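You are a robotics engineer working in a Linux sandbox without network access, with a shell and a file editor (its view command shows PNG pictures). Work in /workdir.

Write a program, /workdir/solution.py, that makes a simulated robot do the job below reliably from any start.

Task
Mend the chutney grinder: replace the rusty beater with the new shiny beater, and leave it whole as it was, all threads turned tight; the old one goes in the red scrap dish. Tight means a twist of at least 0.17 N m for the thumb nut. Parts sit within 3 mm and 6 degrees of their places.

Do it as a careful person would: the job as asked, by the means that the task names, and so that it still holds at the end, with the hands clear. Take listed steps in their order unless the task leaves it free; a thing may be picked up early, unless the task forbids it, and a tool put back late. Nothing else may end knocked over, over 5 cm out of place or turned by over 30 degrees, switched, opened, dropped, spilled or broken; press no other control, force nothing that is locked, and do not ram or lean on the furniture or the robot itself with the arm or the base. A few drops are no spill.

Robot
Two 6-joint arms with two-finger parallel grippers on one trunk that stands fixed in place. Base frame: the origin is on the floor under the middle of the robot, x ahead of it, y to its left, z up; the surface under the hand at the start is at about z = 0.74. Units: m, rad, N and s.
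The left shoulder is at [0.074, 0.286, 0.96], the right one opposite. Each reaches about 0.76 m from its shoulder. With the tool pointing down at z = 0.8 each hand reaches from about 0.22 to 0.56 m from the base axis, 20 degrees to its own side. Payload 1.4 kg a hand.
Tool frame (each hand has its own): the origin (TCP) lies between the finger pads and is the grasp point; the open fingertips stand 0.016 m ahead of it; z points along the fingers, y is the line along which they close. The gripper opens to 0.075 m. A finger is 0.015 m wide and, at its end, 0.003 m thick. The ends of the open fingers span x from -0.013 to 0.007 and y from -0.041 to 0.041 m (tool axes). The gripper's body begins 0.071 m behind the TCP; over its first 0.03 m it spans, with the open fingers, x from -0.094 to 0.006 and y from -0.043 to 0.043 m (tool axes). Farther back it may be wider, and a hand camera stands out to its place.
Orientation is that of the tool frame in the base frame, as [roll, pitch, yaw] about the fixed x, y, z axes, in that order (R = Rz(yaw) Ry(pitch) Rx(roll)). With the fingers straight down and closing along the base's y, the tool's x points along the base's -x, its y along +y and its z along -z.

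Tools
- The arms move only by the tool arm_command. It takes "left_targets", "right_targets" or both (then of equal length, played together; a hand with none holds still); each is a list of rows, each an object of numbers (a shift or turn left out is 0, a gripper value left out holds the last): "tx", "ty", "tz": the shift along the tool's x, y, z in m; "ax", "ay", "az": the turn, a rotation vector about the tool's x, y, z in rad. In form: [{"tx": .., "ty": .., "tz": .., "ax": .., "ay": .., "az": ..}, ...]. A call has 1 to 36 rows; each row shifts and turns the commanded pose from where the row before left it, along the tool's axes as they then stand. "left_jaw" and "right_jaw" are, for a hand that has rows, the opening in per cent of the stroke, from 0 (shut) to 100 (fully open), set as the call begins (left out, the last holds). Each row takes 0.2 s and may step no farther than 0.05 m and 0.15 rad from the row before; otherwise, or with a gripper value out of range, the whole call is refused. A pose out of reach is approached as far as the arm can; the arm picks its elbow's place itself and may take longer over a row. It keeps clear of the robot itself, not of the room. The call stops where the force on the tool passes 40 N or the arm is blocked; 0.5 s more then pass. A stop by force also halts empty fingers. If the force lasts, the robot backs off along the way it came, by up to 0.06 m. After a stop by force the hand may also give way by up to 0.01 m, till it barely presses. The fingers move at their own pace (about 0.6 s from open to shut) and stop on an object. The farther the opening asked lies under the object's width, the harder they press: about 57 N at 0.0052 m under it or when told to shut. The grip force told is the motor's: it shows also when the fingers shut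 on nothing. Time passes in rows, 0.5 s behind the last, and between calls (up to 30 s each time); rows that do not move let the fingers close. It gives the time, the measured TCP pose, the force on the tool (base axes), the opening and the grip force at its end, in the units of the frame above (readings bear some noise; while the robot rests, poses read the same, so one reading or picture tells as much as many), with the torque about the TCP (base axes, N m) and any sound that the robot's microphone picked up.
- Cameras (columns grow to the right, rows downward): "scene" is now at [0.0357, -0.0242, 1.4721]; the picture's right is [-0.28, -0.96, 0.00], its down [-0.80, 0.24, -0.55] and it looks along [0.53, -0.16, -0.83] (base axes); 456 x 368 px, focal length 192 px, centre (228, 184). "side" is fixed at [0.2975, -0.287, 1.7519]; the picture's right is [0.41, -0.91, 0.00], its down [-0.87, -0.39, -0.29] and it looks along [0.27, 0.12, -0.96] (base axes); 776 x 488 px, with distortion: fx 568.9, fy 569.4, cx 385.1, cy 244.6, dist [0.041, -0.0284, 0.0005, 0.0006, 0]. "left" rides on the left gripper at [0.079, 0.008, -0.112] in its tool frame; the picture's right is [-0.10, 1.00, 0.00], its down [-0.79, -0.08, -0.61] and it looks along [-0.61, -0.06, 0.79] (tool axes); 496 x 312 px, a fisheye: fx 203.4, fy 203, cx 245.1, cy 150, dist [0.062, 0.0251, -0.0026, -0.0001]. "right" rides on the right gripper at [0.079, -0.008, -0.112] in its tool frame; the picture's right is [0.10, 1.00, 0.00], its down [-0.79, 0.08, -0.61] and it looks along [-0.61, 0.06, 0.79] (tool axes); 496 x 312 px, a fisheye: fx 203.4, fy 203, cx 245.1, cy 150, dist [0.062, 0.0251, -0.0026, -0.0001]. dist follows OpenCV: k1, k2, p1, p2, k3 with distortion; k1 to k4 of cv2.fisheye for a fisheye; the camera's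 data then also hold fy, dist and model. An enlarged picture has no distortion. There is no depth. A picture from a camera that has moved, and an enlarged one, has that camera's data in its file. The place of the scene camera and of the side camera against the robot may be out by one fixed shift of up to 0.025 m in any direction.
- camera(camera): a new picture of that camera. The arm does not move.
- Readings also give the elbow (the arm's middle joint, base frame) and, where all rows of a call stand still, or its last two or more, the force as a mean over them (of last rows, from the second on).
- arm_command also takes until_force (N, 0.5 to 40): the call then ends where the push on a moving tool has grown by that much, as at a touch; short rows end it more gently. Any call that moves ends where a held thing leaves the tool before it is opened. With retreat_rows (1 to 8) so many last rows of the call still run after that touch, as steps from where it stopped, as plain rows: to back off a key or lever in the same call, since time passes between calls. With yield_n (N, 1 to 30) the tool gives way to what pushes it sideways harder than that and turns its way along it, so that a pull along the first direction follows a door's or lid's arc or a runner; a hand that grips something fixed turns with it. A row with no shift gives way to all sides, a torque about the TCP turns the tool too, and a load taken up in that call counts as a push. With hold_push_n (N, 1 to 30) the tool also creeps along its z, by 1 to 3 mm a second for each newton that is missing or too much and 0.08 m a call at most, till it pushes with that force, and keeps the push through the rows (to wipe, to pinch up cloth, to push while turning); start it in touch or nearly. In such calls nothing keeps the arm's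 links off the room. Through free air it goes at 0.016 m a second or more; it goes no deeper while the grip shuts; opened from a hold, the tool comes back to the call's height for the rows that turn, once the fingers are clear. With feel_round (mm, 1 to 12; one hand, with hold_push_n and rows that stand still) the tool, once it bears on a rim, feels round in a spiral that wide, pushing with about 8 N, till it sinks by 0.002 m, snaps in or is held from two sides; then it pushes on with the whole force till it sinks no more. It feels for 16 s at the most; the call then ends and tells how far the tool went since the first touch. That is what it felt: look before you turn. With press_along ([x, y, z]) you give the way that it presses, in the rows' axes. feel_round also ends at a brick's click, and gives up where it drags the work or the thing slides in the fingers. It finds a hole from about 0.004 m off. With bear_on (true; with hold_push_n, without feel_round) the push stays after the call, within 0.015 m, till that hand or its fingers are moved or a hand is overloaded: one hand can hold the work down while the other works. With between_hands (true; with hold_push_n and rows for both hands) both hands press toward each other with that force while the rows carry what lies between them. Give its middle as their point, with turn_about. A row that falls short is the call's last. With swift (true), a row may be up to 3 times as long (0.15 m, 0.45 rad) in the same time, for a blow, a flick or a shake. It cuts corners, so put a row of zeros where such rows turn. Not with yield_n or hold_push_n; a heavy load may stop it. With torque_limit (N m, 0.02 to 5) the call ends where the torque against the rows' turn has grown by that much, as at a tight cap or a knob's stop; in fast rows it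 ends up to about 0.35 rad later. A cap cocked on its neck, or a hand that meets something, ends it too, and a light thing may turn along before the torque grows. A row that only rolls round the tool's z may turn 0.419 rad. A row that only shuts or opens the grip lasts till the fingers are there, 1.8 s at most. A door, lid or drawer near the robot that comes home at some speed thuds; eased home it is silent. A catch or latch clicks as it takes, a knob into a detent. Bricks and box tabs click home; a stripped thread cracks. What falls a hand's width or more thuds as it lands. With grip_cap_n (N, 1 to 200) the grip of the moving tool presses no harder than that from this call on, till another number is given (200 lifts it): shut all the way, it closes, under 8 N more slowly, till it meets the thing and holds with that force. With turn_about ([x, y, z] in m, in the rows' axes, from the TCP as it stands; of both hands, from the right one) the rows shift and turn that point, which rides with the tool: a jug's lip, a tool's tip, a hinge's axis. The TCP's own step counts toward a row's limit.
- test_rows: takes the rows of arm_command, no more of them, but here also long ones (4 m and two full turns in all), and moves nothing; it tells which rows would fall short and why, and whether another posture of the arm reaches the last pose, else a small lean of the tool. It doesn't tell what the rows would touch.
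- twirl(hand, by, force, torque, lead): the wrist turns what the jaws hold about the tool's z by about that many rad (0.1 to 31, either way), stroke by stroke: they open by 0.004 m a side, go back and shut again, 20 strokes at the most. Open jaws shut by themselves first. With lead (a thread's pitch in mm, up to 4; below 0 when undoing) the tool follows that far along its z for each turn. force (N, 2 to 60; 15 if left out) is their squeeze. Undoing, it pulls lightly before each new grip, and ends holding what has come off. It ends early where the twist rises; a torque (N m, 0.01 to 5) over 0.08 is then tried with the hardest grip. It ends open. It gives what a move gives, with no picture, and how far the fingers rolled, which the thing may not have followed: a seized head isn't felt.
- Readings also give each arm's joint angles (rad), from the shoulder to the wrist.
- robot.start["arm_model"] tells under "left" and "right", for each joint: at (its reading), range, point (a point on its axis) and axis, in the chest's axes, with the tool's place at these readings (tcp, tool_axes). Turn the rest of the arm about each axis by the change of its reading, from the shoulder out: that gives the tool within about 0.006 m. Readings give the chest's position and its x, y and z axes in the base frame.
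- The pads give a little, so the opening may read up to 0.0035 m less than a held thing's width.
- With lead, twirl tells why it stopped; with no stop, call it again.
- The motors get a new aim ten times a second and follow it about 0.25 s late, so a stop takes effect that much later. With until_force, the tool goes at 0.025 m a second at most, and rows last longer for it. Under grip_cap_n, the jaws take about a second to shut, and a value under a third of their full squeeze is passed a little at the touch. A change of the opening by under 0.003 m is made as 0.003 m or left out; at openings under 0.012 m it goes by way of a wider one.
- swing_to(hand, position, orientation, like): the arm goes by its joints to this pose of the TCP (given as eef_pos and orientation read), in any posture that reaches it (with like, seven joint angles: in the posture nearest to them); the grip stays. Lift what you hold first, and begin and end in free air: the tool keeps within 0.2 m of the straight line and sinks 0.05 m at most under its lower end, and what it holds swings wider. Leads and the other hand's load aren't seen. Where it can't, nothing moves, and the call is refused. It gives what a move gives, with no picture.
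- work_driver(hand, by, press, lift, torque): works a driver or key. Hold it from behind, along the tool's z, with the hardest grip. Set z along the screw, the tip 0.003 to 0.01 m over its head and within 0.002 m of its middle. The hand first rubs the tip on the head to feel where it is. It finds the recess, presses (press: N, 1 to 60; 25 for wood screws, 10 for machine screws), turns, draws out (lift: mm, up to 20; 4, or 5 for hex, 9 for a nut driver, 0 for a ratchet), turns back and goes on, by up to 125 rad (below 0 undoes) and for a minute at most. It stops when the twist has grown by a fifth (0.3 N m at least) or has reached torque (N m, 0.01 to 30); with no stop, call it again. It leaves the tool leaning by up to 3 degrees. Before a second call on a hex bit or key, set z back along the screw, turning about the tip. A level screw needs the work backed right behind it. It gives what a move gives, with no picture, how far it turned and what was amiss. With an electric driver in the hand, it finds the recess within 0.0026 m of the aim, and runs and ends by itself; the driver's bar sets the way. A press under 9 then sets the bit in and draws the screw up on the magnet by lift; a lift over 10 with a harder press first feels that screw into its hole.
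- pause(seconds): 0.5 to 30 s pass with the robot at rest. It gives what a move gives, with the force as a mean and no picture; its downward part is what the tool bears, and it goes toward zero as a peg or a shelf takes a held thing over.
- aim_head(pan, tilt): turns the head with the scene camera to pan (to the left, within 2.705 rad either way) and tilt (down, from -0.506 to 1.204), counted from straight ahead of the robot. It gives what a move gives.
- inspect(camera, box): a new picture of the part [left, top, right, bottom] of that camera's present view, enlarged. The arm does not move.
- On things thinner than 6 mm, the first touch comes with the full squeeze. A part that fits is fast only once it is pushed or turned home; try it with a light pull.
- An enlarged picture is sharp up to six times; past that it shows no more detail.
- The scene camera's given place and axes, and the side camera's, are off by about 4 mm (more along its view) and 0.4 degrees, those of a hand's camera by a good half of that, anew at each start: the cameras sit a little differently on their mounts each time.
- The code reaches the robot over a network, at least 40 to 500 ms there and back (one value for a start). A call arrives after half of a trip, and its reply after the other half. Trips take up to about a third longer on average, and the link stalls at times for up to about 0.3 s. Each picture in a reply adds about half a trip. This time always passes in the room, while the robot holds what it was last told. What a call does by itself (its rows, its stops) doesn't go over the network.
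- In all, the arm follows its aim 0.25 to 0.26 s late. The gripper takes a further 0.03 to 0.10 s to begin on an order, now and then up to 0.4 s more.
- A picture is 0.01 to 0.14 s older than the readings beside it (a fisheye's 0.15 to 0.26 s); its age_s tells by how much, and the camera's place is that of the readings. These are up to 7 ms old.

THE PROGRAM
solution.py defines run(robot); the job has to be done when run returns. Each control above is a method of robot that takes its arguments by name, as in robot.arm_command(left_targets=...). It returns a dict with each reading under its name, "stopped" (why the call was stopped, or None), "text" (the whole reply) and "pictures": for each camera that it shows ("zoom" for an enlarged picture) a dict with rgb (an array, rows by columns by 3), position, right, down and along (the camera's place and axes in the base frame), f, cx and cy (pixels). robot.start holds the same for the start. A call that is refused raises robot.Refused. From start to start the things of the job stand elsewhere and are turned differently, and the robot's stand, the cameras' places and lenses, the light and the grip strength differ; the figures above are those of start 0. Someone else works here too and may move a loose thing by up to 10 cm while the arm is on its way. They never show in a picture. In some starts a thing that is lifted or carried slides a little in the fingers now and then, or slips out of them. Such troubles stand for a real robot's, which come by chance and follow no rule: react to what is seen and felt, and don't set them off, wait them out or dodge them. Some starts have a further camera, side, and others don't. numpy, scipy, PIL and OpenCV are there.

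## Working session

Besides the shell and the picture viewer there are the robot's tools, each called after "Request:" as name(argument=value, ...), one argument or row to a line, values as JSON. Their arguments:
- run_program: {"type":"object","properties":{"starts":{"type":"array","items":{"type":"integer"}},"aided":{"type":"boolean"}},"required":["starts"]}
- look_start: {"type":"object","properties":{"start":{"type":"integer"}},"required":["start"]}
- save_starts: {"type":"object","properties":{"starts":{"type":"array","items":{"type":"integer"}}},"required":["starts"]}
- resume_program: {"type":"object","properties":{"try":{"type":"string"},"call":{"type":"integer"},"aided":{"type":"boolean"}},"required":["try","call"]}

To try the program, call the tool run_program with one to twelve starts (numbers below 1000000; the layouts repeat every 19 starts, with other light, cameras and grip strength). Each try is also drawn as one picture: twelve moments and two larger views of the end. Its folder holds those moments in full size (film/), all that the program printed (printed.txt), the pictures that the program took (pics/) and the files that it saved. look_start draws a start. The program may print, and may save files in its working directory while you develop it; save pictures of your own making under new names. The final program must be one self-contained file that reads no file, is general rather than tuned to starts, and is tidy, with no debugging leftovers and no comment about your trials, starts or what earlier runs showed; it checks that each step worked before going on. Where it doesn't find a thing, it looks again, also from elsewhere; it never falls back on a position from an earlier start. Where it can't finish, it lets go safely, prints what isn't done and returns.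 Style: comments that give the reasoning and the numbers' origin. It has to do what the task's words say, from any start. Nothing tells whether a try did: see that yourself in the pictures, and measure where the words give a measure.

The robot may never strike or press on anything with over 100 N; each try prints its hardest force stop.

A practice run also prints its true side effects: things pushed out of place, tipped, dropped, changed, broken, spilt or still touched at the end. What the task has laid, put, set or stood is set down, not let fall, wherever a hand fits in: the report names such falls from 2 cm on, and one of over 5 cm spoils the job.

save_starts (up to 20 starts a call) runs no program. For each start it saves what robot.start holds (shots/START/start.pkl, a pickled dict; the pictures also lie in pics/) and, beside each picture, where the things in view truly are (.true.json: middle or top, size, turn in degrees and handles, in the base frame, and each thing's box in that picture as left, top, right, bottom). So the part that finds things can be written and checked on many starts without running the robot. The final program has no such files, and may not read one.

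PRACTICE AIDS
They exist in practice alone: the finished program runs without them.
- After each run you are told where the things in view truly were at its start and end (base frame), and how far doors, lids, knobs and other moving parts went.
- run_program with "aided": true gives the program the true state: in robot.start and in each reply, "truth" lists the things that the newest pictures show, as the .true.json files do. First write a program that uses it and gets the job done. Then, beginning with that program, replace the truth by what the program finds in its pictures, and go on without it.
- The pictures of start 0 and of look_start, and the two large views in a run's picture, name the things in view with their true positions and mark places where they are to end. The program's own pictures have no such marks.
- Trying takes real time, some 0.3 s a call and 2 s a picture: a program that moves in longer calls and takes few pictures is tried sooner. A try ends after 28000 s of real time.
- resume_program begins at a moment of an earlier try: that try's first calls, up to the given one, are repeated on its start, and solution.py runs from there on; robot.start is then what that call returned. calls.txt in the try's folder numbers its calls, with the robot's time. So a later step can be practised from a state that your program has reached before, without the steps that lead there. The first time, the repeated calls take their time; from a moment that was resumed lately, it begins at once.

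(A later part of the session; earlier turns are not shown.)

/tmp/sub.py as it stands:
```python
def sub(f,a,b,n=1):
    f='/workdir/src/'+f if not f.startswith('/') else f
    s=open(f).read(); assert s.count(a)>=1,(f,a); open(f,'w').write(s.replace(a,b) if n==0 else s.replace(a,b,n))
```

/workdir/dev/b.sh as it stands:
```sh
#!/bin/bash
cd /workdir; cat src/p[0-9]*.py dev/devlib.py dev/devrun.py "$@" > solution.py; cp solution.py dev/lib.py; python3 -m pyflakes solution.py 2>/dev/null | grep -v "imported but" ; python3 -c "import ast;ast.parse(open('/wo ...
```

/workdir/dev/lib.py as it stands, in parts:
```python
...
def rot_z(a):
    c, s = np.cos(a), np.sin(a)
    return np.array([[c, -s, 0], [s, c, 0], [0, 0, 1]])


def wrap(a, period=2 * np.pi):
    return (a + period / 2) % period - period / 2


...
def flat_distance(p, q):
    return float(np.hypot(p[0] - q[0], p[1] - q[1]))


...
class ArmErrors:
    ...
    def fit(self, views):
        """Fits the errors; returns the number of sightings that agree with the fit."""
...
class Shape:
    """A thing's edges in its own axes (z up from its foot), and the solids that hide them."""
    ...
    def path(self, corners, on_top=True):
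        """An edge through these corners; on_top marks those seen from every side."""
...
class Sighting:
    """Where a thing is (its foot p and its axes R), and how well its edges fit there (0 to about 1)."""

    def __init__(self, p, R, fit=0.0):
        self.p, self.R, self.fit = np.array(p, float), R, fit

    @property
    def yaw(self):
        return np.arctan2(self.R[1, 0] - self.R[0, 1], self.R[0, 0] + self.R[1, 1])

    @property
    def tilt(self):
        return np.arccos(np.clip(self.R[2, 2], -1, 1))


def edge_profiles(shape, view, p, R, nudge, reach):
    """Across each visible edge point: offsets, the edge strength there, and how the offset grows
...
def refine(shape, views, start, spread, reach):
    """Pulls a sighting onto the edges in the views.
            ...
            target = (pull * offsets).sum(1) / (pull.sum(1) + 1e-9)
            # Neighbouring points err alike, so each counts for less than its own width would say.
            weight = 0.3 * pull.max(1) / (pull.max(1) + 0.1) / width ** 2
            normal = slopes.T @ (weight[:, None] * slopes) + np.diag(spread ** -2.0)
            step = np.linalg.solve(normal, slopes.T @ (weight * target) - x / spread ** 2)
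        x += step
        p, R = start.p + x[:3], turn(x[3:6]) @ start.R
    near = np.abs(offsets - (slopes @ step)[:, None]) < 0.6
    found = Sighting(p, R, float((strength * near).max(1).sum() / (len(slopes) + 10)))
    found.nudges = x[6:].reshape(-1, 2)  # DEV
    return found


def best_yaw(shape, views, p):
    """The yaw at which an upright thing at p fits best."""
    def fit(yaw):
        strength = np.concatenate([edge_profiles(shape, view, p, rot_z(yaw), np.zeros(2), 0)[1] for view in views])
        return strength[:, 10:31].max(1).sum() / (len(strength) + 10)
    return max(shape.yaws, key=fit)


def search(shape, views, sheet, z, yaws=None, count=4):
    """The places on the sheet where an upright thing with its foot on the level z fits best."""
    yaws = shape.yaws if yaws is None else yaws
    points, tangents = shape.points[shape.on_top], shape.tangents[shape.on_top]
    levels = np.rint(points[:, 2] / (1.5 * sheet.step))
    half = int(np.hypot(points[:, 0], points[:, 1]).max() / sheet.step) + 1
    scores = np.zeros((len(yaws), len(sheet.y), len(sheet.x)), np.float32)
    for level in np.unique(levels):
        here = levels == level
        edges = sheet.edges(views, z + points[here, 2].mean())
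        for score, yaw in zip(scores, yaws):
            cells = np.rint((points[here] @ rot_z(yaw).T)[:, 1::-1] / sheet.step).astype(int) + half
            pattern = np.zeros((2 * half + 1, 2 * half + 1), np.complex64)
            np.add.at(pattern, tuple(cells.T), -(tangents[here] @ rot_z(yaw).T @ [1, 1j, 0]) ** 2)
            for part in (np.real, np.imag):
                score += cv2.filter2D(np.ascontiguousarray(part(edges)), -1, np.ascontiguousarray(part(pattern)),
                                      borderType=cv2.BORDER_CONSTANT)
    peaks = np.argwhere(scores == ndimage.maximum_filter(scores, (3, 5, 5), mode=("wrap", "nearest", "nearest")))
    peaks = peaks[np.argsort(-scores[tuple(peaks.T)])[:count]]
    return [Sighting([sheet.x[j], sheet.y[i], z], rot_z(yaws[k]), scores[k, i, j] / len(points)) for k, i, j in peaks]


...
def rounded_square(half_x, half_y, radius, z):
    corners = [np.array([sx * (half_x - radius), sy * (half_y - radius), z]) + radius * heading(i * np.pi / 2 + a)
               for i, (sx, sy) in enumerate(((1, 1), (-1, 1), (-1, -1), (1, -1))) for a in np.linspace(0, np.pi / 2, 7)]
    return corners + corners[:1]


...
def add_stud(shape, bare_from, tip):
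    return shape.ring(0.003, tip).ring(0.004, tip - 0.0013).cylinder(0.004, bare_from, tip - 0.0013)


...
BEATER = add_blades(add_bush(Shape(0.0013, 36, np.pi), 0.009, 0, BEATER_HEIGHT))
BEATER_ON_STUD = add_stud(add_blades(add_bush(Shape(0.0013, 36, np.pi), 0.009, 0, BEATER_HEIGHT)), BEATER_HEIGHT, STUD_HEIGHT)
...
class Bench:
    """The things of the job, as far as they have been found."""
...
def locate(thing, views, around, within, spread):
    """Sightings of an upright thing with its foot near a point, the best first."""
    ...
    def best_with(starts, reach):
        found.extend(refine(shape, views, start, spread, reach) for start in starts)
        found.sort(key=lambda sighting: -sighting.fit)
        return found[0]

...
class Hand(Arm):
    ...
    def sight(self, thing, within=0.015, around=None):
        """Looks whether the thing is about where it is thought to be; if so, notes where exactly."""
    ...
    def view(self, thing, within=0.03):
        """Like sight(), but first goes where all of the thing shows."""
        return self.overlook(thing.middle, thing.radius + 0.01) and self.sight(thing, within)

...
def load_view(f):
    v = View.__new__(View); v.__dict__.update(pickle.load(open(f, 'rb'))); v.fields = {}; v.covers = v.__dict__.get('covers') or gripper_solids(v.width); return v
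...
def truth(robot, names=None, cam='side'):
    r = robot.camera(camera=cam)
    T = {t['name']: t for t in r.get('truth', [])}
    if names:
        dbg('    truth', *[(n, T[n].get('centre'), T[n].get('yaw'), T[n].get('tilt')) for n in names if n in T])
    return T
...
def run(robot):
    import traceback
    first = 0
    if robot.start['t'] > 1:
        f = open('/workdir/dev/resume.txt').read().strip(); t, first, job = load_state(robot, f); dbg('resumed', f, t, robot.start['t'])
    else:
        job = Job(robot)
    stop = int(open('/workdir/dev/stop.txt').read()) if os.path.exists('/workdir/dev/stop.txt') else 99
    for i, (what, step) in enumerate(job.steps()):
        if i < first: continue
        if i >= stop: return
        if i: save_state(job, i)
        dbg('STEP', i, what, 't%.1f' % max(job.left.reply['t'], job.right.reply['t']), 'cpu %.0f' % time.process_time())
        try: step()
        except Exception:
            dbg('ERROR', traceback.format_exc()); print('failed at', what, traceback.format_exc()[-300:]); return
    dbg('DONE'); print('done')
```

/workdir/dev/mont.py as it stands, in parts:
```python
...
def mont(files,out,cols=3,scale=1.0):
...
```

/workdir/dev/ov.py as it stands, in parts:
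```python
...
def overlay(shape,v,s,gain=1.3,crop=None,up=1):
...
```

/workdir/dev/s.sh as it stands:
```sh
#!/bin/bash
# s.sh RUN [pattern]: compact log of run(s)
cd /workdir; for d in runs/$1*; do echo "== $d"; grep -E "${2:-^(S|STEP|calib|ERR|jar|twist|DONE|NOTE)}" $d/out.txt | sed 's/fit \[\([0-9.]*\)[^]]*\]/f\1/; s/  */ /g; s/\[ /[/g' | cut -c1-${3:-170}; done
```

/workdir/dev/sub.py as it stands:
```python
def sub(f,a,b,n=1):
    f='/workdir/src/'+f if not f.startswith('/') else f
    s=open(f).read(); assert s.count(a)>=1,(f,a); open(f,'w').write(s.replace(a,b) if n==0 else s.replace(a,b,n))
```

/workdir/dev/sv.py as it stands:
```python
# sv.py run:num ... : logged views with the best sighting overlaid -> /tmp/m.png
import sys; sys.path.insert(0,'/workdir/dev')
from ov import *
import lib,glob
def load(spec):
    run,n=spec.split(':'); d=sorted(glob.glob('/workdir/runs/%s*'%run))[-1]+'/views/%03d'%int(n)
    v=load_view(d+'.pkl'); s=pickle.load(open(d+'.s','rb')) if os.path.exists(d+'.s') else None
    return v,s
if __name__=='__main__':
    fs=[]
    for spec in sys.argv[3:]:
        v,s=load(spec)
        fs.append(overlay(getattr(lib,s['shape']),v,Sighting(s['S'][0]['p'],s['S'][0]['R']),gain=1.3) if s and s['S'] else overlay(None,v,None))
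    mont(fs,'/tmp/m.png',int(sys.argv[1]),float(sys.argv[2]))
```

View /tmp/m.png

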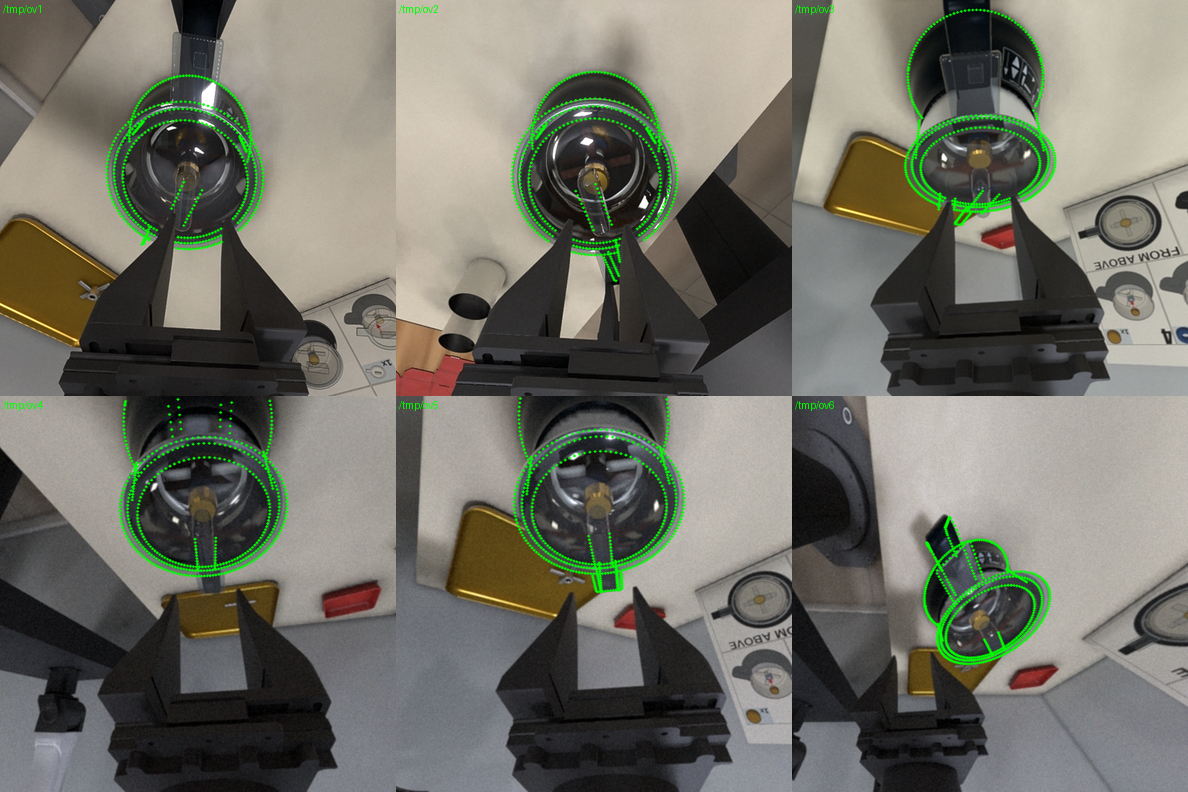

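```bash
cd /workdir && python3 - <<'E'
import sys; sys.path.insert(0,'/workdir/dev')
from sub import sub
sub('p4_sight.py','''    """Where a thing is (its foot p and its axes R), and how well its edges fit there (0 to about 1)."""

    def __init__(self, p, R, fit=0.0):
        self.p, self.R, self.fit = np.array(p, float), R, fit
''','''    """Where a thing is (its foot p and its axes R), with the edge strength found at each point in view."""

    def __init__(self, p, R, strengths=()):
        self.p, self.R = np.array(p, float), R
        self.fit = np.sum(strengths) / (len(strengths) + 10)        # 0 to about 1
        # Rivals are ranked by what they explain beyond chance (0.3 a point, in a busy patch);
        # by the mean, a pose would gain from turning its faint edges out of sight.
        self.evidence = np.sum(strengths) - 0.3 * len(strengths)
''')
sub('p4_sight.py','found = Sighting(p, R, float((strength * near).max(1).sum() / (len(slopes) + 10)))','found = Sighting(p, R, (strength * near).max(1))')
sub('p4_sight.py','''    def fit(yaw):
        strength = np.concatenate([edge_profiles(shape, view, p, rot_z(yaw), np.zeros(2), 0)[1] for view in views])
        return strength[:, 10:31].max(1).sum() / (len(strength) + 10)
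    return max(shape.yaws, key=fit)
''','''    def evidence(yaw):
        strength = np.concatenate([edge_profiles(shape, view, p, rot_z(yaw), np.zeros(2), 0)[1] for view in views])
        return Sighting(p, rot_z(yaw), strength[:, 12:29].max(1)).evidence
    return max(shape.yaws, key=evidence)
''')
sub('p4_sight.py','rot_z(yaws[k]), scores[k, i, j] / len(points)) for','rot_z(yaws[k])) for')
sub('p4_sight.py','''def search(shape, views, sheet, z, yaws=None, count=4):
    """The places on the sheet where an upright thing with its foot on the level z fits best."""
    yaws = shape.yaws if yaws is None else yaws
    points, tangents = shape.points[shape.on_top], shape.tangents[shape.on_top]
''','''def search(shape, views, sheet, z, count):
    """The places on the sheet where an upright thing with its foot on the level z fits, the best first."""
    yaws, points, tangents = shape.yaws, shape.points[shape.on_top], shape.tangents[shape.on_top]
''')
sub('p6_bench.py','found.sort(key=lambda sighting: -sighting.fit)','found.sort(key=lambda sighting: -sighting.evidence)')
E
cat > dev/reg.py <<'E'
# reg.py NAMEFILTER run... : re-run the logged sightings
import sys; sys.path.insert(0,'/workdir/dev')
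from ov import *
import lib,glob
b=Bench(); TH={t.name:t for t in b.parts+[b.jar,b.tray,b.dish,b.stud]}
verbose='-v' in sys.argv
for run in [a for a in sys.argv[2:] if a!='-v']:
  for d in sorted(glob.glob('/workdir/runs/%s*'%run)):
    rows=[]
    for f in sorted(glob.glob(d+'/views/*.s')):
        s=pickle.load(open(f,'rb')); v=load_view(f[:-2]+'.pkl')
        if len(s['S'])<2 or s['true'] is None or not __import__('re').search(sys.argv[1],s['name']) or not hasattr(lib,s['shape']): continue
        th=TH[s['name']]; th.shape=getattr(lib,s['shape']); g=s['guess']
        big=th.radius>0.05; around=np.array(s.get('around',g['p'])); within=s.get('within',0.03 if big else 0.015)
        S=locate(th,[v],around,within,[0.004,0.004,0.003 if big else 0.0015,0.004,0.004,0.1])
        per={1:0,90:2*np.pi,36:np.pi,18:np.pi/2}[len(th.shape.yaws)]
        dy=np.degrees(wrap(S[0].yaw-np.radians(s['true'][1]),per)) if per else 0
        riv=[x for x in S if flat_distance(x.p,S[0].p)>0.003 or (per and abs(wrap(x.yaw-S[0].yaw,per))>0.15)]
        rows.append((v.num,v.hand,s['shape'],(S[0].p-s['true'][0])*1e3,dy,S[0].fit,S[0].evidence,riv[0].evidence if riv else 0))
    for r in rows:
        med=np.median([x[3] for x in rows if x[1]==r[1]],0)
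        bad=abs(r[4])>4 or np.abs(r[3]-med).max()>4 or r[5]<0.55
        if bad or verbose: print(d[-12:],r[0],r[1][0],r[2],(r[3]).round(1),'y%.0f f%.2f e%.0f/%.0f'%r[4:],'BAD' if bad else '')
E
dev/b.sh; (python3 dev/reg.py '^jar|lid' 040_start0 040_start1 040_start2 -v > /tmp/a.txt & python3 dev/reg.py '^jar|lid' 040_start3 037 -v > /tmp/b.txt; wait); cat /tmp/a.txt /tmp/b.txt
```

```text
s/040_start0 28 r CLOSED_JAR [-2.1 -6.4  1. ] y1 f0.72 e241/184 
s/040_start0 29 r CLOSED_JAR [-3.2 -4.3  1.6] y1 f0.74 e251/189 
s/040_start0 30 l CLOSED_JAR [3.8 6.5 1.7] y1 f0.69 e217/168 
s/040_start0 31 r CLOSED_JAR [-2.8 -3.7  1.2] y-0 f0.72 e242/201 
s/040_start0 32 r LID_ON_JAR [ 0.4 -6.  -5.4] y0 f0.55 e126/81 BAD
s/040_start0 33 r LID_ON_JAR [-1.9 -4.7  0.7] y-0 f0.75 e236/206 
s/040_start1 28 r CLOSED_JAR [-5.2 -0.   1. ] y-0 f0.77 e264/193 
s/040_start1 29 r CLOSED_JAR [-4.6  1.   1.5] y-0 f0.76 e262/195 
s/040_start1 30 l CLOSED_JAR [-2.2 -4.8  2.5] y-1 f0.76 e209/185 
s/040_start1 31 r CLOSED_JAR [-5.8  2.8  1.1] y0 f0.80 e261/206 
s/040_start1 32 r LID_ON_JAR [-5.3  3.7  0.6] y0 f0.80 e265/205 
s/040_start1 58 r LID [-4.4  1.9  0.3] y0 f0.93 e242/212 
s/040_start1 60 r CLOSED_JAR [-4.2  1.8  0.5] y0 f0.77 e263/192 
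s/040_start1 61 r CLOSED_JAR [-5.   2.5  1. ] y0 f0.79 e265/203 
s/040_start1 62 r CLOSED_JAR [-5.7  1.5  1.4] y1 f0.76 e261/188 
s/040_start2 28 l CLOSED_JAR [-4.3 -5.6  0.2] y0 f0.83 e278/198 
s/040_start2 29 l CLOSED_JAR [-4.6 -7.4  2. ] y-0 f0.74 e230/157 
s/040_start2 30 r CLOSED_JAR [-4.4  2.5  3.5] y-1 f0.67 e212/164 
s/040_start2 31 r CLOSED_JAR [-2.7  2.2  3.4] y-3 f0.71 e223/202 
s/040_start2 32 l CLOSED_JAR [-4.2 -7.   4.7] y-0 f0.65 e199/152 
s/040_start3 28 l CLOSED_JAR [-3.6  1.2  1.7] y-0 f0.77 e284/228 
s/040_start3 29 l CLOSED_JAR [-3.4  0.7  2.2] y-1 f0.77 e284/218 
s/040_start3 30 l CLOSED_JAR [-2.6  0.6  3.2] y-1 f0.67 e207/165 
s/040_start3 31 l CLOSED_JAR [-2.3  2.3  2.2] y0 f0.66 e202/164 
s/040_start3 32 l CLOSED_JAR [-2.5  2.1  2.1] y0 f0.65 e198/162 
s/040_start3 33 l CLOSED_JAR [-3.1  0.2  4.1] y-0 f0.66 e200/137 
s/040_start3 34 r CLOSED_JAR [-3.6  1.   3.1] y1 f0.68 e211/140 
s/040_start3 35 r CLOSED_JAR [-4.   0.3  4.2] y0 f0.69 e219/173 
s/040_start3 36 l CLOSED_JAR [-3.3  0.5  2.6] y-0 f0.64 e221/166 
s/040_start3 37 r CLOSED_JAR [-4.5  1.2  3.3] y1 f0.73 e225/173 
s/040_start3 38 r LID_ON_JAR [-3.9  1.7  3.7] y1 f0.73 e225/169 
s/040_start3 65 r LID [1.3 1.7 5.2] y1 f0.86 e211/190 BAD
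s/040_start3 67 r CLOSED_JAR [-3.5  0.9  4.1] y1 f0.75 e230/180 
s/040_start3 68 r CLOSED_JAR [-3.7  1.2  3.6] y1 f0.74 e234/175 
s/040_start3 69 r CLOSED_JAR [-4.4  0.3  4.4] y1 f0.74 e224/80 
s/040_start3 70 l CLOSED_JAR [-4.3  0.5  4.2] y-1 f0.63 e187/142 
s/040_start3 71 l CLOSED_JAR [-0.9  2.4  2.3] y-1 f0.70 e223/172 
s/037_start5 28 r CLOSED_JAR [-2.5 -9.4  1.5] y1 f0.75 e246/190 
s/037_start5 29 r CLOSED_JAR [-1.3 -8.7  4.8] y0 f0.75 e244/210 BAD
s/037_start5 30 l CLOSED_JAR [-3.8 -2.5  1.8] y-1 f0.82 e202/173 
s/037_start5 31 r CLOSED_JAR [-2.5 -8.4  1.2] y0 f0.70 e226/173 
s/037_start5 32 r LID [ -1.2 -10.    0.3] y0 f0.62 e123/101 
s/037_start5 33 r LID [-4.2 -4.6 -9. ] y2 f0.52 e88/70 BAD
s/037_start5 34 r LID [-4.1 -6.5 -9.1] y0 f0.50 e77/46 BAD
s/037_start5 64 r LID [ 2.3 -9.3  0.7] y1 f0.91 e231/205 BAD
```

```bash
cd /workdir && dev/s.sh 040_start3 '^S' | grep -v ' jar ' | cut -c3-130; dev/s.sh 040_start1 '^S' | grep -v ' jar ' | cut -c3-130;  awk '/^STEP 7/,/^STEP 8/' runs/040_start3/out.txt | grep -v '^  view' | sed 's/  */ /g; s/\[ /[/g' | cut -c1-170 | tail -12
```

```text
 runs/040_start3
EP 0 look round t0.0 cpu 0
r v- tray [0.45 -0.3339 0.7411] y1 t1.4 f0.96 dguess dtrue [2. -0.9 1.1] y-89 t0
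r v- tray [0.4501 -0.3339 0.7428] y1 t0.0 f0.96 dguess dtrue [2.1 -0.9 2.8] y-89 t0
r v- scrap dish [0.7397 -0.3279 0.7434] y17 t0.1 f0.84 dguess dtrue [6.7 4.1 3.4] y-0 t0
EP 1 lay the shiny beater ready t83.4 cpu 44
r v- shiny beater [0.588 -0.0919 0.74 ] y85 t0.0 f0.2 dguess dtrue [-2. 3.1 0. ] y-3 t0
r v25 shiny beater [0.5867 -0.0907 0.7435] y89 t0.2 f0.74 dguess [-1.3 1.2 3.5] dtrue [-3.3 4.3 3.5] y1 t0
r v26 shiny beater [0.5862 -0.0907 0.7445] y89 t0.7 f0.73 dguess [-0.5 -0. 1.1] dtrue [-3.8 4.3 4.5] y1 t0
r v27 shiny beater* [0.4872 -0.2739 0.7686] y93 t0.3 f0.71 dguess [0.5 -0.1 0.1] dtrue [-0.8 3.1 3.6] y1 t1
EP 4 take off the lid t274.7 cpu 67
r v38 lid [0.4139 -0.0925 0.8477] y135 t0.2 f0.73 dguess [0.3 0.8 0.8] dtrue [-3.9 1.7 3.7] y1 t0
r v39 lid* [0.435 -0.3589 0.7692] y154 t0.9 f0.83 dguess [0. -0.2 -0.6] dtrue [0.9 1.8 5.2] y1 t0
EP 5 take off the thumb nut t315.5 cpu 71
r v40 thumb nut [0.4136 -0.0919 0.8204] y-3 t0.1 f0.81 dguess [-0. 1.4 0.6] dtrue [-4.4 2.1 2.4] y43 t0
r v41 thumb nut [0.4142 -0.0925 0.8224] y-0 t0.4 f0.66 dguess [0.6 -0.7 -0.2] dtrue [-3.8 2.5 2.4] y-18 t0
r v42 thumb nut [0.4144 -0.0932 0.8247] y3 t0.3 f0.65 dguess [0.2 -0.7 0.2] dtrue [-3.6 1.8 2.7] y-80 t0
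r v43 thumb nut [0.4159 -0.0914 0.8266] y-3 t0.1 f0.68 dguess [1.5 1.8 -0.2] dtrue [-3.1 1.6 2.6] y25 t0
r v44 thumb nut* [0.3627 -0.2661 0.7702] y78 t0.4 f0.68 dguess [-1.4 -0. 0. ] dtrue [-1.3 0.9 3.2] y85 t1
EP 6 take off the collar t541.5 cpu 72
r v45 collar [0.4167 -0.0921 0.8104] y1 t0.4 f0.61 dguess [3. -0.2 0.6] dtrue [-3.3 0.9 2.4] y46 t0
r v46 collar [0.4166 -0.0918 0.8099] y-1 t0.2 f0.59 dguess [-0. 0.3 -0.5] dtrue [-3.4 1.2 1.9] y44 t0
r v47 collar* [0.41 -0.2647 0.7685] y-14 t0.9 f0.72 dguess [1.3 0.1 -1.1] dtrue [-0. 2.3 1.5] y45 t0
EP 7 put the rusty beater in the scrap dish t571.1 cpu 73
r v48 rusty beater [0.4179 -0.0895 0.7889] y136 t0.1 f0.53 dguess [1.3 2.3 -2.9] dtrue [-2.1 3.5 -1.1] y1 t0
r v49 scrap dish [0.7491 -0.3285 0.7452] y17 t0.2 f0.61 dguess [9.4 -0.6 5.2] dtrue [16.1 3.5 5.2] y0 t0
r v50 rusty beater* [0.7446 -0.3288 0.7823] y87 t32.3 f0.75 dguess [-2.1 -0.1 1.2] dtrue [4.6 3.2 9.3] y1 t31
EP 8 fit the shiny beater t602.6 cpu 74
r v51 shiny beater [0.492 -0.2737 0.7482] y93 t0.6 f0.78 dguess [0.8 -0.1 4.2] dtrue [0. 3.3 4.2] y1 t0
r v52 shiny beater* [0.403 -0.0779 0.8665] y137 t0.2 f0.73 dguess [-0.1 0.2 -1.1] dtrue [-4. 2.1 1.5] y1 t1
r v53 stud [0.417 -0.0899 0.7899] y2 t1.0 f0.81 dguess [-0.9 -0.4 -2. ] dtrue 
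EP 9 fit the collar t633.7 cpu 75
r v54 collar [0.4088 -0.2632 0.7458] y-1 t0.2 f0.83 dguess [-0.3 2.2 1.8] dtrue [-0.2 1.8 1.8] y58 t0
r v55 collar* [0.4067 -0.0743 0.8676] y12 t0.9 f0.71 dguess [-0.1 0.9 0.5] dtrue [-3.3 2.7 0.6] y56 t1
r v56 shiny beater [0.4166 -0.0904 0.7918] y138 t0.2 f0.61 dguess [-0.4 -0.5 1.9] dtrue [-3.4 1.6 1.8] y1 t0
EP 10 screw on the thumb nut t663.2 cpu 76
r v57 thumb nut [0.3646 -0.2656 0.7468] y-5 t0.4 f0.72 dguess [-0. -0.3 2.8] dtrue [-1.4 0.4 2.8] y3 t0
r v58 thumb nut* [0.399 -0.0856 0.8662] y53 t1.0 f0.75 dguess [-0.6 0.9 -0.7] dtrue [-4. 1.4 1.2] y1 t1
r v59 collar [0.416 -0.0915 0.8091] y0 t0.2 f0.75 dguess [-0.7 -1.1 1.3] dtrue [-3. 1.5 1.1] y45 t0
r v60 thumb nut [0.4139 -0.0921 0.8273] y2 t1.0 f0.67 dguess [-2.1 -0.6 2. ] dtrue [-4.1 1.9 2.3] y-81 t0
r v61 thumb nut [0.4155 -0.0906 0.8254] y1 t1.0 f0.67 dguess [1.6 1.5 0.2] dtrue [-4.5 2.4 2.4] y-21 t0
r v62 thumb nut [0.4162 -0.0897 0.8234] y1 t1.0 f0.65 dguess [0.7 0.9 0.2] dtrue [-3.8 2.3 2.4] y41 t0
r v63 thumb nut [0.4162 -0.0893 0.8212] y0 t0.8 f0.65 dguess [-0. 0.4 -0.1] dtrue [-4.8 2.7 2.2] y-79 t0
EP 11 tighten the thumb nut t876.5 cpu 78
r v64 thumb nut [0.4167 -0.0911 0.8217] y-3 t0.7 f0.75 dguess [-1.6 -0.3 1.7] dtrue [-4.3 0.9 3.7] y-38 t0
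EP 12 shut the lid t906.6 cpu 78
r v65 lid [0.4364 -0.359 0.7492] y154 t0.3 f0.86 dguess [0.4 1. 5.2] dtrue [1.3 1.7 5.2] y1 t0
r v66 lid* [0.4201 -0.0903 0.8798] y135 t6.8 f0.7 dguess [-0.2 -0.4 0.5] dtrue [-2. 2.7 3.8] y0 t7
 runs/040_start1
EP 0 look round t0.0 cpu 0
r v- tray [0.4449 -0.3836 0.7399] y0 t1.2 f1.01 dguess dtrue [-3.1 -0.6 -0.1] y-90 t0
r v- tray [0.445 -0.3836 0.7388] y0 t0.0 f1.01 dguess dtrue [-3. -0.6 -1.2] y-90 t0
r v- scrap dish [0.7937 -0.3479 0.7431] y21 t0.2 f0.83 dguess dtrue [-4.3 3.1 3.1] y-1 t0
EP 1 lay the shiny beater ready t81.7 cpu 46
r v- shiny beater [0.638 -0.1416 0.74 ] y110 t0.0 f0.23 dguess dtrue [-5. 1.4 0. ] y-2 t0
r v25 shiny beater [0.6396 -0.1395 0.7386] y111 t0.8 f0.74 dguess [1.6 2.2 -1.4] dtrue [-3.4 3.5 -1.4] y-1 t0
r v26 shiny beater [0.6394 -0.1417 0.7414] y112 t0.2 f0.75 dguess [-0.2 -2.3 2.7] dtrue [-3.6 1.3 1.4] y-0 t0
r v27 shiny beater* [0.483 -0.3225 0.7679] y87 t0.2 f0.7 dguess [0.1 -0.2 -1. ] dtrue [-3. 2.5 -2.1] y0 t1
EP 4 take off the lid t190.2 cpu 57
r v32 lid [0.4095 -0.0905 0.8446] y134 t0.5 f0.8 dguess [0.3 0.3 -0. ] dtrue [-5.3 3.7 0.6] y0 t0
r v33 lid* [0.4455 -0.4247 0.7701] y162 t1.2 f0.9 dguess [0.4 -0.4 -0.4] dtrue [-2.6 2.9 1.1] y1 t1
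EP 5 take off the thumb nut t235.7 cpu 61
r v34 thumb nut [0.4111 -0.0904 0.8173] y-4 t0.2 f0.82 dguess [1.9 0.3 -0.3] dtrue [-3.9 2.6 -0.7] y42 t0
r v35 thumb nut [0.4113 -0.0904 0.8193] y-2 t0.5 f0.69 dguess [0.2 0.1 -0. ] dtrue [-3.7 3.6 -0.7] y-19 t0
r v36 thumb nut [0.4109 -0.0902 0.8214] y1 t0.3 f0.66 dguess [-0.4 0.2 -0.1] dtrue [-4.1 3.8 -0.6] y-80 t0
r v37 thumb nut [0.4124 -0.0892 0.8236] y-5 t0.3 f0.69 dguess [1.4 1. 0.1] dtrue [-3.6 3.8 -0.4] y25 t0
r v38 thumb nut* [0.3595 -0.314 0.77 ] y70 t0.4 f0.75 dguess [-0.6 -0.2 -0.2] dtrue [-4.5 2. -2. ] y87 t1
EP 6 take off the collar t462.1 cpu 63
r v39 collar [0.4114 -0.09 0.8068] y-2 t0.3 f0.59 dguess [0.3 0.4 -0.8] dtrue [-4.6 3. -1.2] y43 t0
r v40 collar* [0.4054 -0.315 0.7689] y-23 t0.4 f0.71 dguess [1.7 -0. -0.7] dtrue [-2.6 3. -2.1] y44 t0
EP 7 put the rusty beater in the scrap dish t487.5 cpu 63
r v41 rusty beater [0.4129 -0.0886 0.7867] y135 t0.4 f0.59 dguess [1.5 1.4 -2.9] dtrue [-3.1 4.4 -3.3] y-0 t0
r v42 scrap dish [0.803 -0.349 0.7428] y21 t0.2 f0.91 dguess [9.3 -1.1 2.8] dtrue [5. 2. 2.8] y-1 t0
r v43 rusty beater* [0.7887 -0.3478 0.7855] y86 t40.5 f0.75 dguess [-1.5 0. 1.8] dtrue [2.7 1.2 4.5] y0 t40
EP 8 fit the shiny beater t519.0 cpu 64
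r v44 shiny beater [0.4845 -0.3221 0.7425] y87 t0.2 f0.81 dguess [0.4 1.8 -1.5] dtrue [-2.5 2.9 -1.5] y0 t0
r v45 shiny beater* [0.398 -0.0771 0.8646] y136 t0.2 f0.73 dguess [-0.6 0.3 -0.1] dtrue [-4. 2.9 -1.4] y-1 t0
r v46 stud [0.4132 -0.0892 0.7868] y0 t0.9 f0.84 dguess [0.3 -0.6 -2.8] dtrue 
EP 9 fit the collar t552.0 cpu 65
r v47 collar [0.403 -0.3152 0.7414] y-0 t0.0 f0.88 dguess [-1. -0.6 -2.6] dtrue [-3. 1.8 -2.6] y67 t0
r v48 collar* [0.4039 -0.0724 0.8618] y-2 t0.4 f0.73 dguess [0.8 1.1 -0.5] dtrue [-4.1 2.6 -2.2] y67 t1
r v49 shiny beater [0.4138 -0.0889 0.7866] y137 t1.3 f0.64 dguess [0.6 0.3 -0.2] dtrue [-2.2 3.1 -3.4] y-0 t0
EP 10 screw on the thumb nut t584.2 cpu 66
r v50 thumb nut [0.3594 -0.3142 0.7422] y3 t0.5 f0.81 dguess [-0.8 -0.2 -1.8] dtrue [-4.6 1.8 -1.8] y20 t0
r v51 thumb nut* [0.3953 -0.085 0.8631] y71 t0.8 f0.79 dguess [-0.7 0.5 -0.7] dtrue [-4.7 1. -0.9] y20 t0
r v52 collar [0.4122 -0.0907 0.8072] y2 t0.5 f0.61 dguess [-1.6 -1.8 2.4] dtrue [-4.8 1.3 -0.8] y72 t0
r v53 thumb nut [0.4086 -0.0923 0.8248] y-0 t0.6 f0.7 dguess [-3.6 -1.6 2. ] dtrue [-4.4 2.7 -0.2] y-79 t0
r v54 thumb nut [0.4085 -0.0924 0.8226] y-3 t0.7 f0.68 dguess [-0.1 -0. -0. ] dtrue [-4.5 2.6 -0.4] y-18 t0
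r v55 thumb nut [0.4092 -0.0929 0.8207] y-4 t0.9 f0.69 dguess [0.7 -0.6 0.2] dtrue [-3.8 2.1 -0.3] y46 t0
r v56 thumb nut [0.4094 -0.0932 0.8185] y3 t0.6 f0.74 dguess [0.2 -0.2 -0.2] dtrue [-3.6 1.8 -0.5] y-60 t0
EP 11 tighten the thumb nut t802.0 cpu 68
r v57 thumb nut [0.4089 -0.0939 0.8184] y3 t0.5 f0.8 dguess [-1.6 -0.5 1.3] dtrue [-4.1 1.1 0.4] y-25 t0
EP 12 shut the lid t836.1 cpu 68
r v58 lid [0.4446 -0.4287 0.7443] y178 t0.0 f0.93 dguess [-0.9 -5.2 0.3] dtrue [-4.4 1.9 0.3] y0 t0
r v59 lid* [0.4121 -0.0912 0.8791] y135 t7.0 f0.79 dguess [0.1 -0.8 0.9] dtrue [-2.7 5. 0.1] y1 t7
 . r t586.4 n1 {'swing': 1} [0.4165 -0.0919 0.8622] e [0.6 -0.3 -0.8] [0.1 0.2 -0.3] F [3.3 2.1 -1.2] T [0.02 -0.01 -0.01] w 0.0168 g 57.0 
 . r t591.0 n19 [0.6676 -0.3167 0.8753] e [-1.6 0.7 0.8] [-0.1 0.4 0.4] F [0.3 -0.5 1.5] T [0.01 0.03 0.01] w 0.0168 g 56.7 
S r v49 scrap dish [0.7491 -0.3285 0.7452] y17 t0.2 fit [0.61, 0.59, 0.59, 0.58, 0.57, 0.51, 0.48] dguess [9.4 -0.6 5.2] dtrue [16.1 3.5 5.2] y0 t0
 . r t592.7 n1 {'swing': 1} [0.6676 -0.3167 0.8751] e [-1.6 0.7 0.6] [-0.1 0.4 0.4] F [0.5 -0.3 1. ] T [-0.04 0.05 0.03] w 0.0168 g 57.0 
 . r t595.1 n8 [0.732 -0.3281 0.7989] e [-2.1 -0.3 0.2] [0.2 0.7 -0.1] F [-3.2 0.4 1.5] T [-0.02 0.04 -0.01] w 0.0168 g 56.0 
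S r v50 rusty beater* [0.7446 -0.3288 0.7823] y87 t32.3 fit [0.75] dguess [-2.1 -0.1 1.2] dtrue [4.6 3.2 9.3] y1 t31
 . r t596.6 n1 {'swing': 1} [0.732 -0.3282 0.7988] e [-2.1 -0.4 0.1] [0.2 0.7 -0.2] F [-3.8 0.8 0.6] T [0. 0.08 -0.02] w 0.0168 g 57.5 
 . r t597.7 n2 [0.7351 -0.3283 0.7986] e [-0.9 -0.4 0.6] [0.2 0.4 -0.1] F [-7.4 0.4 1.2] T [-0.01 0.01 -0.05] w 0.0168 g 57.2 
 . r t599.7 n6 [0.7396 -0.3285 0.7794] e [3.5 -0.6 7.4] [0.1 -0.9 -0.2] F [-9.9 0. 6.3] T [0.03 0.17 -0.02] w 0.0168 g 56.9 
 . r t601.2 n3 {'jaw': 43.73} [0.7372 -0.3281 0.775 ] e [1.1 -0.2 3. ] [0.2 -0.3 -0.2] F [-5.3 0.3 2.7] T [-0.04 -0.03 0.02] w 0.0329 g 0.1 
 . r t602.6 n3 [0.7362 -0.3283 0.8092] e [0.2 -0.4 -2.7] [0.1 -0. -0.2] F [3.8 0.9 -3.1] T [-0.03 -0.05 -0.02] w 0.0329 g 0.0 
STEP 8 fit the shiny beater t602.6 cpu 74
```

```bash
cd /workdir && cat > dev/tt.py <<'E'
# tt.py RUN NAME : truth of a thing over the logged views (changes only)
import sys,glob,pickle,numpy as np
d=sorted(glob.glob('/workdir/runs/%s*'%sys.argv[1]))[-1]
for name in sys.argv[2:]:
  last=None;o=[]
  for f in sorted(glob.glob(d+'/views/*.pkl')):
    v=pickle.load(open(f,'rb'));t=v['truth'].get(name)
    if t:
        c=np.r_[t.get('centre',t.get('top')),t['yaw']/1000,t.get('tilt',0)/1000]
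        if last is None or np.abs(c-last).max()>0.0015: o.append('v%d %s y%d t%d'%(v['num'],c[:3].tolist(),t['yaw'],t.get('tilt',0)));last=c
  print(name,'; '.join(o))
E
python3 dev/tt.py 040_start1 'chutney jar lid' 'brass tray'; cat > /tmp/t7.py <<'E'
import sys; sys.path.insert(0,'/workdir/dev')
from sv import *
print(load('040_start3:49')[0].truth.get('red scrap dish'))
fs=[]
for spec,off in (('037:44',(3,-9,-2)),('040_start1:42',(-2,2,1)),('040_start3:49',(3,3,4))):
    v,s=load(spec); t=s['true']; S=Sighting(t[0]+np.array(off)*1e-3,rot_z(np.radians(t[1])))
    sh=Shape(0.003).path(rounded_square(0.0525,0.0525,0.01,0.022)).path(rounded_square(0.0465,0.0465,0.006,0.004))
    fs.append(overlay(sh,v,S,crop=(0.1,0.01),gain=1.6))
mont(fs,'/tmp/m.png',3,1.0)
for spec in ('037:43','040_start1:41','040_start3:48','037:51','040_start1:49','040_start3:56'):
    v,s=load(spec); S=Sighting(s['S'][0]['p'],s['S'][0]['R']); o=[]
    for sh in (BEATER_ON_STUD,BEATER,add_stud(Shape(0.0008),0.018,0.040)):
        r=refine(sh,[v],S,[.004,.004,.005,.004,.004,.1],0.002); o.append('%s %.2f'%(((r.p-s['true'][0])*1e3).round(1),r.fit))
    print(spec,*o)
E
python3 /tmp/t7.py
```

```text
chutney jar lid v1 [0.369, -0.11, 0.864] y-127 t0; v29 [0.402, -0.082, 0.864] y135 t0; v33 [0.432, -0.422, 0.789] y161 t1; v34 [0.432, -0.43, 0.764] y178 t0; v59 [0.403, -0.084, 0.899] y134 t7; v60 [0.401, -0.083, 0.864] y134 t0; v62 [0.368, -0.113, 0.864] y-128 t0
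brass tray v1 [0.448, -0.383, 0.748] y-90 t0
{'name': 'red scrap dish', 'centre': [0.733, -0.332, 0.751], 'size': [0.105, 0.105, 0.022], 'yaw': 17.0, 'tilt': 0, 'foot_top_z': [0.74, 0.762]}
037:43 [-0.7 -7.  -3.6] 0.56 [-1.9 -8.1 -1.8] 0.52 [-1.3 -7.4 -3.6] 0.69
040_start1:41 [-3.1  4.4 -3.3] 0.59 [-4.4  3.1 -1.2] 0.55 [-3.   4.6 -3.9] 0.69
040_start3:48 [-2.1  3.4 -1. ] 0.53 [-4.   1.3  2.3] 0.49 [-2.8  2.7 -0.5] 0.62
037:51 [-0.6 -8.3 -1.5] 0.62 [-0.5 -8.3 -1.7] 0.61 [-1.5 -8.6 -2.9] 0.72
040_start1:49 [-0.4  3.8 -5.9] 0.62 [-3.1  2.5 -1.5] 0.63 [-2.7  2.7 -3. ] 0.71
040_start3:56 [-0.8  2.7 -2.4] 0.60 [-2.9  1.8  1. ] 0.62 [-4.1  1.1  1.1] 0.67
```

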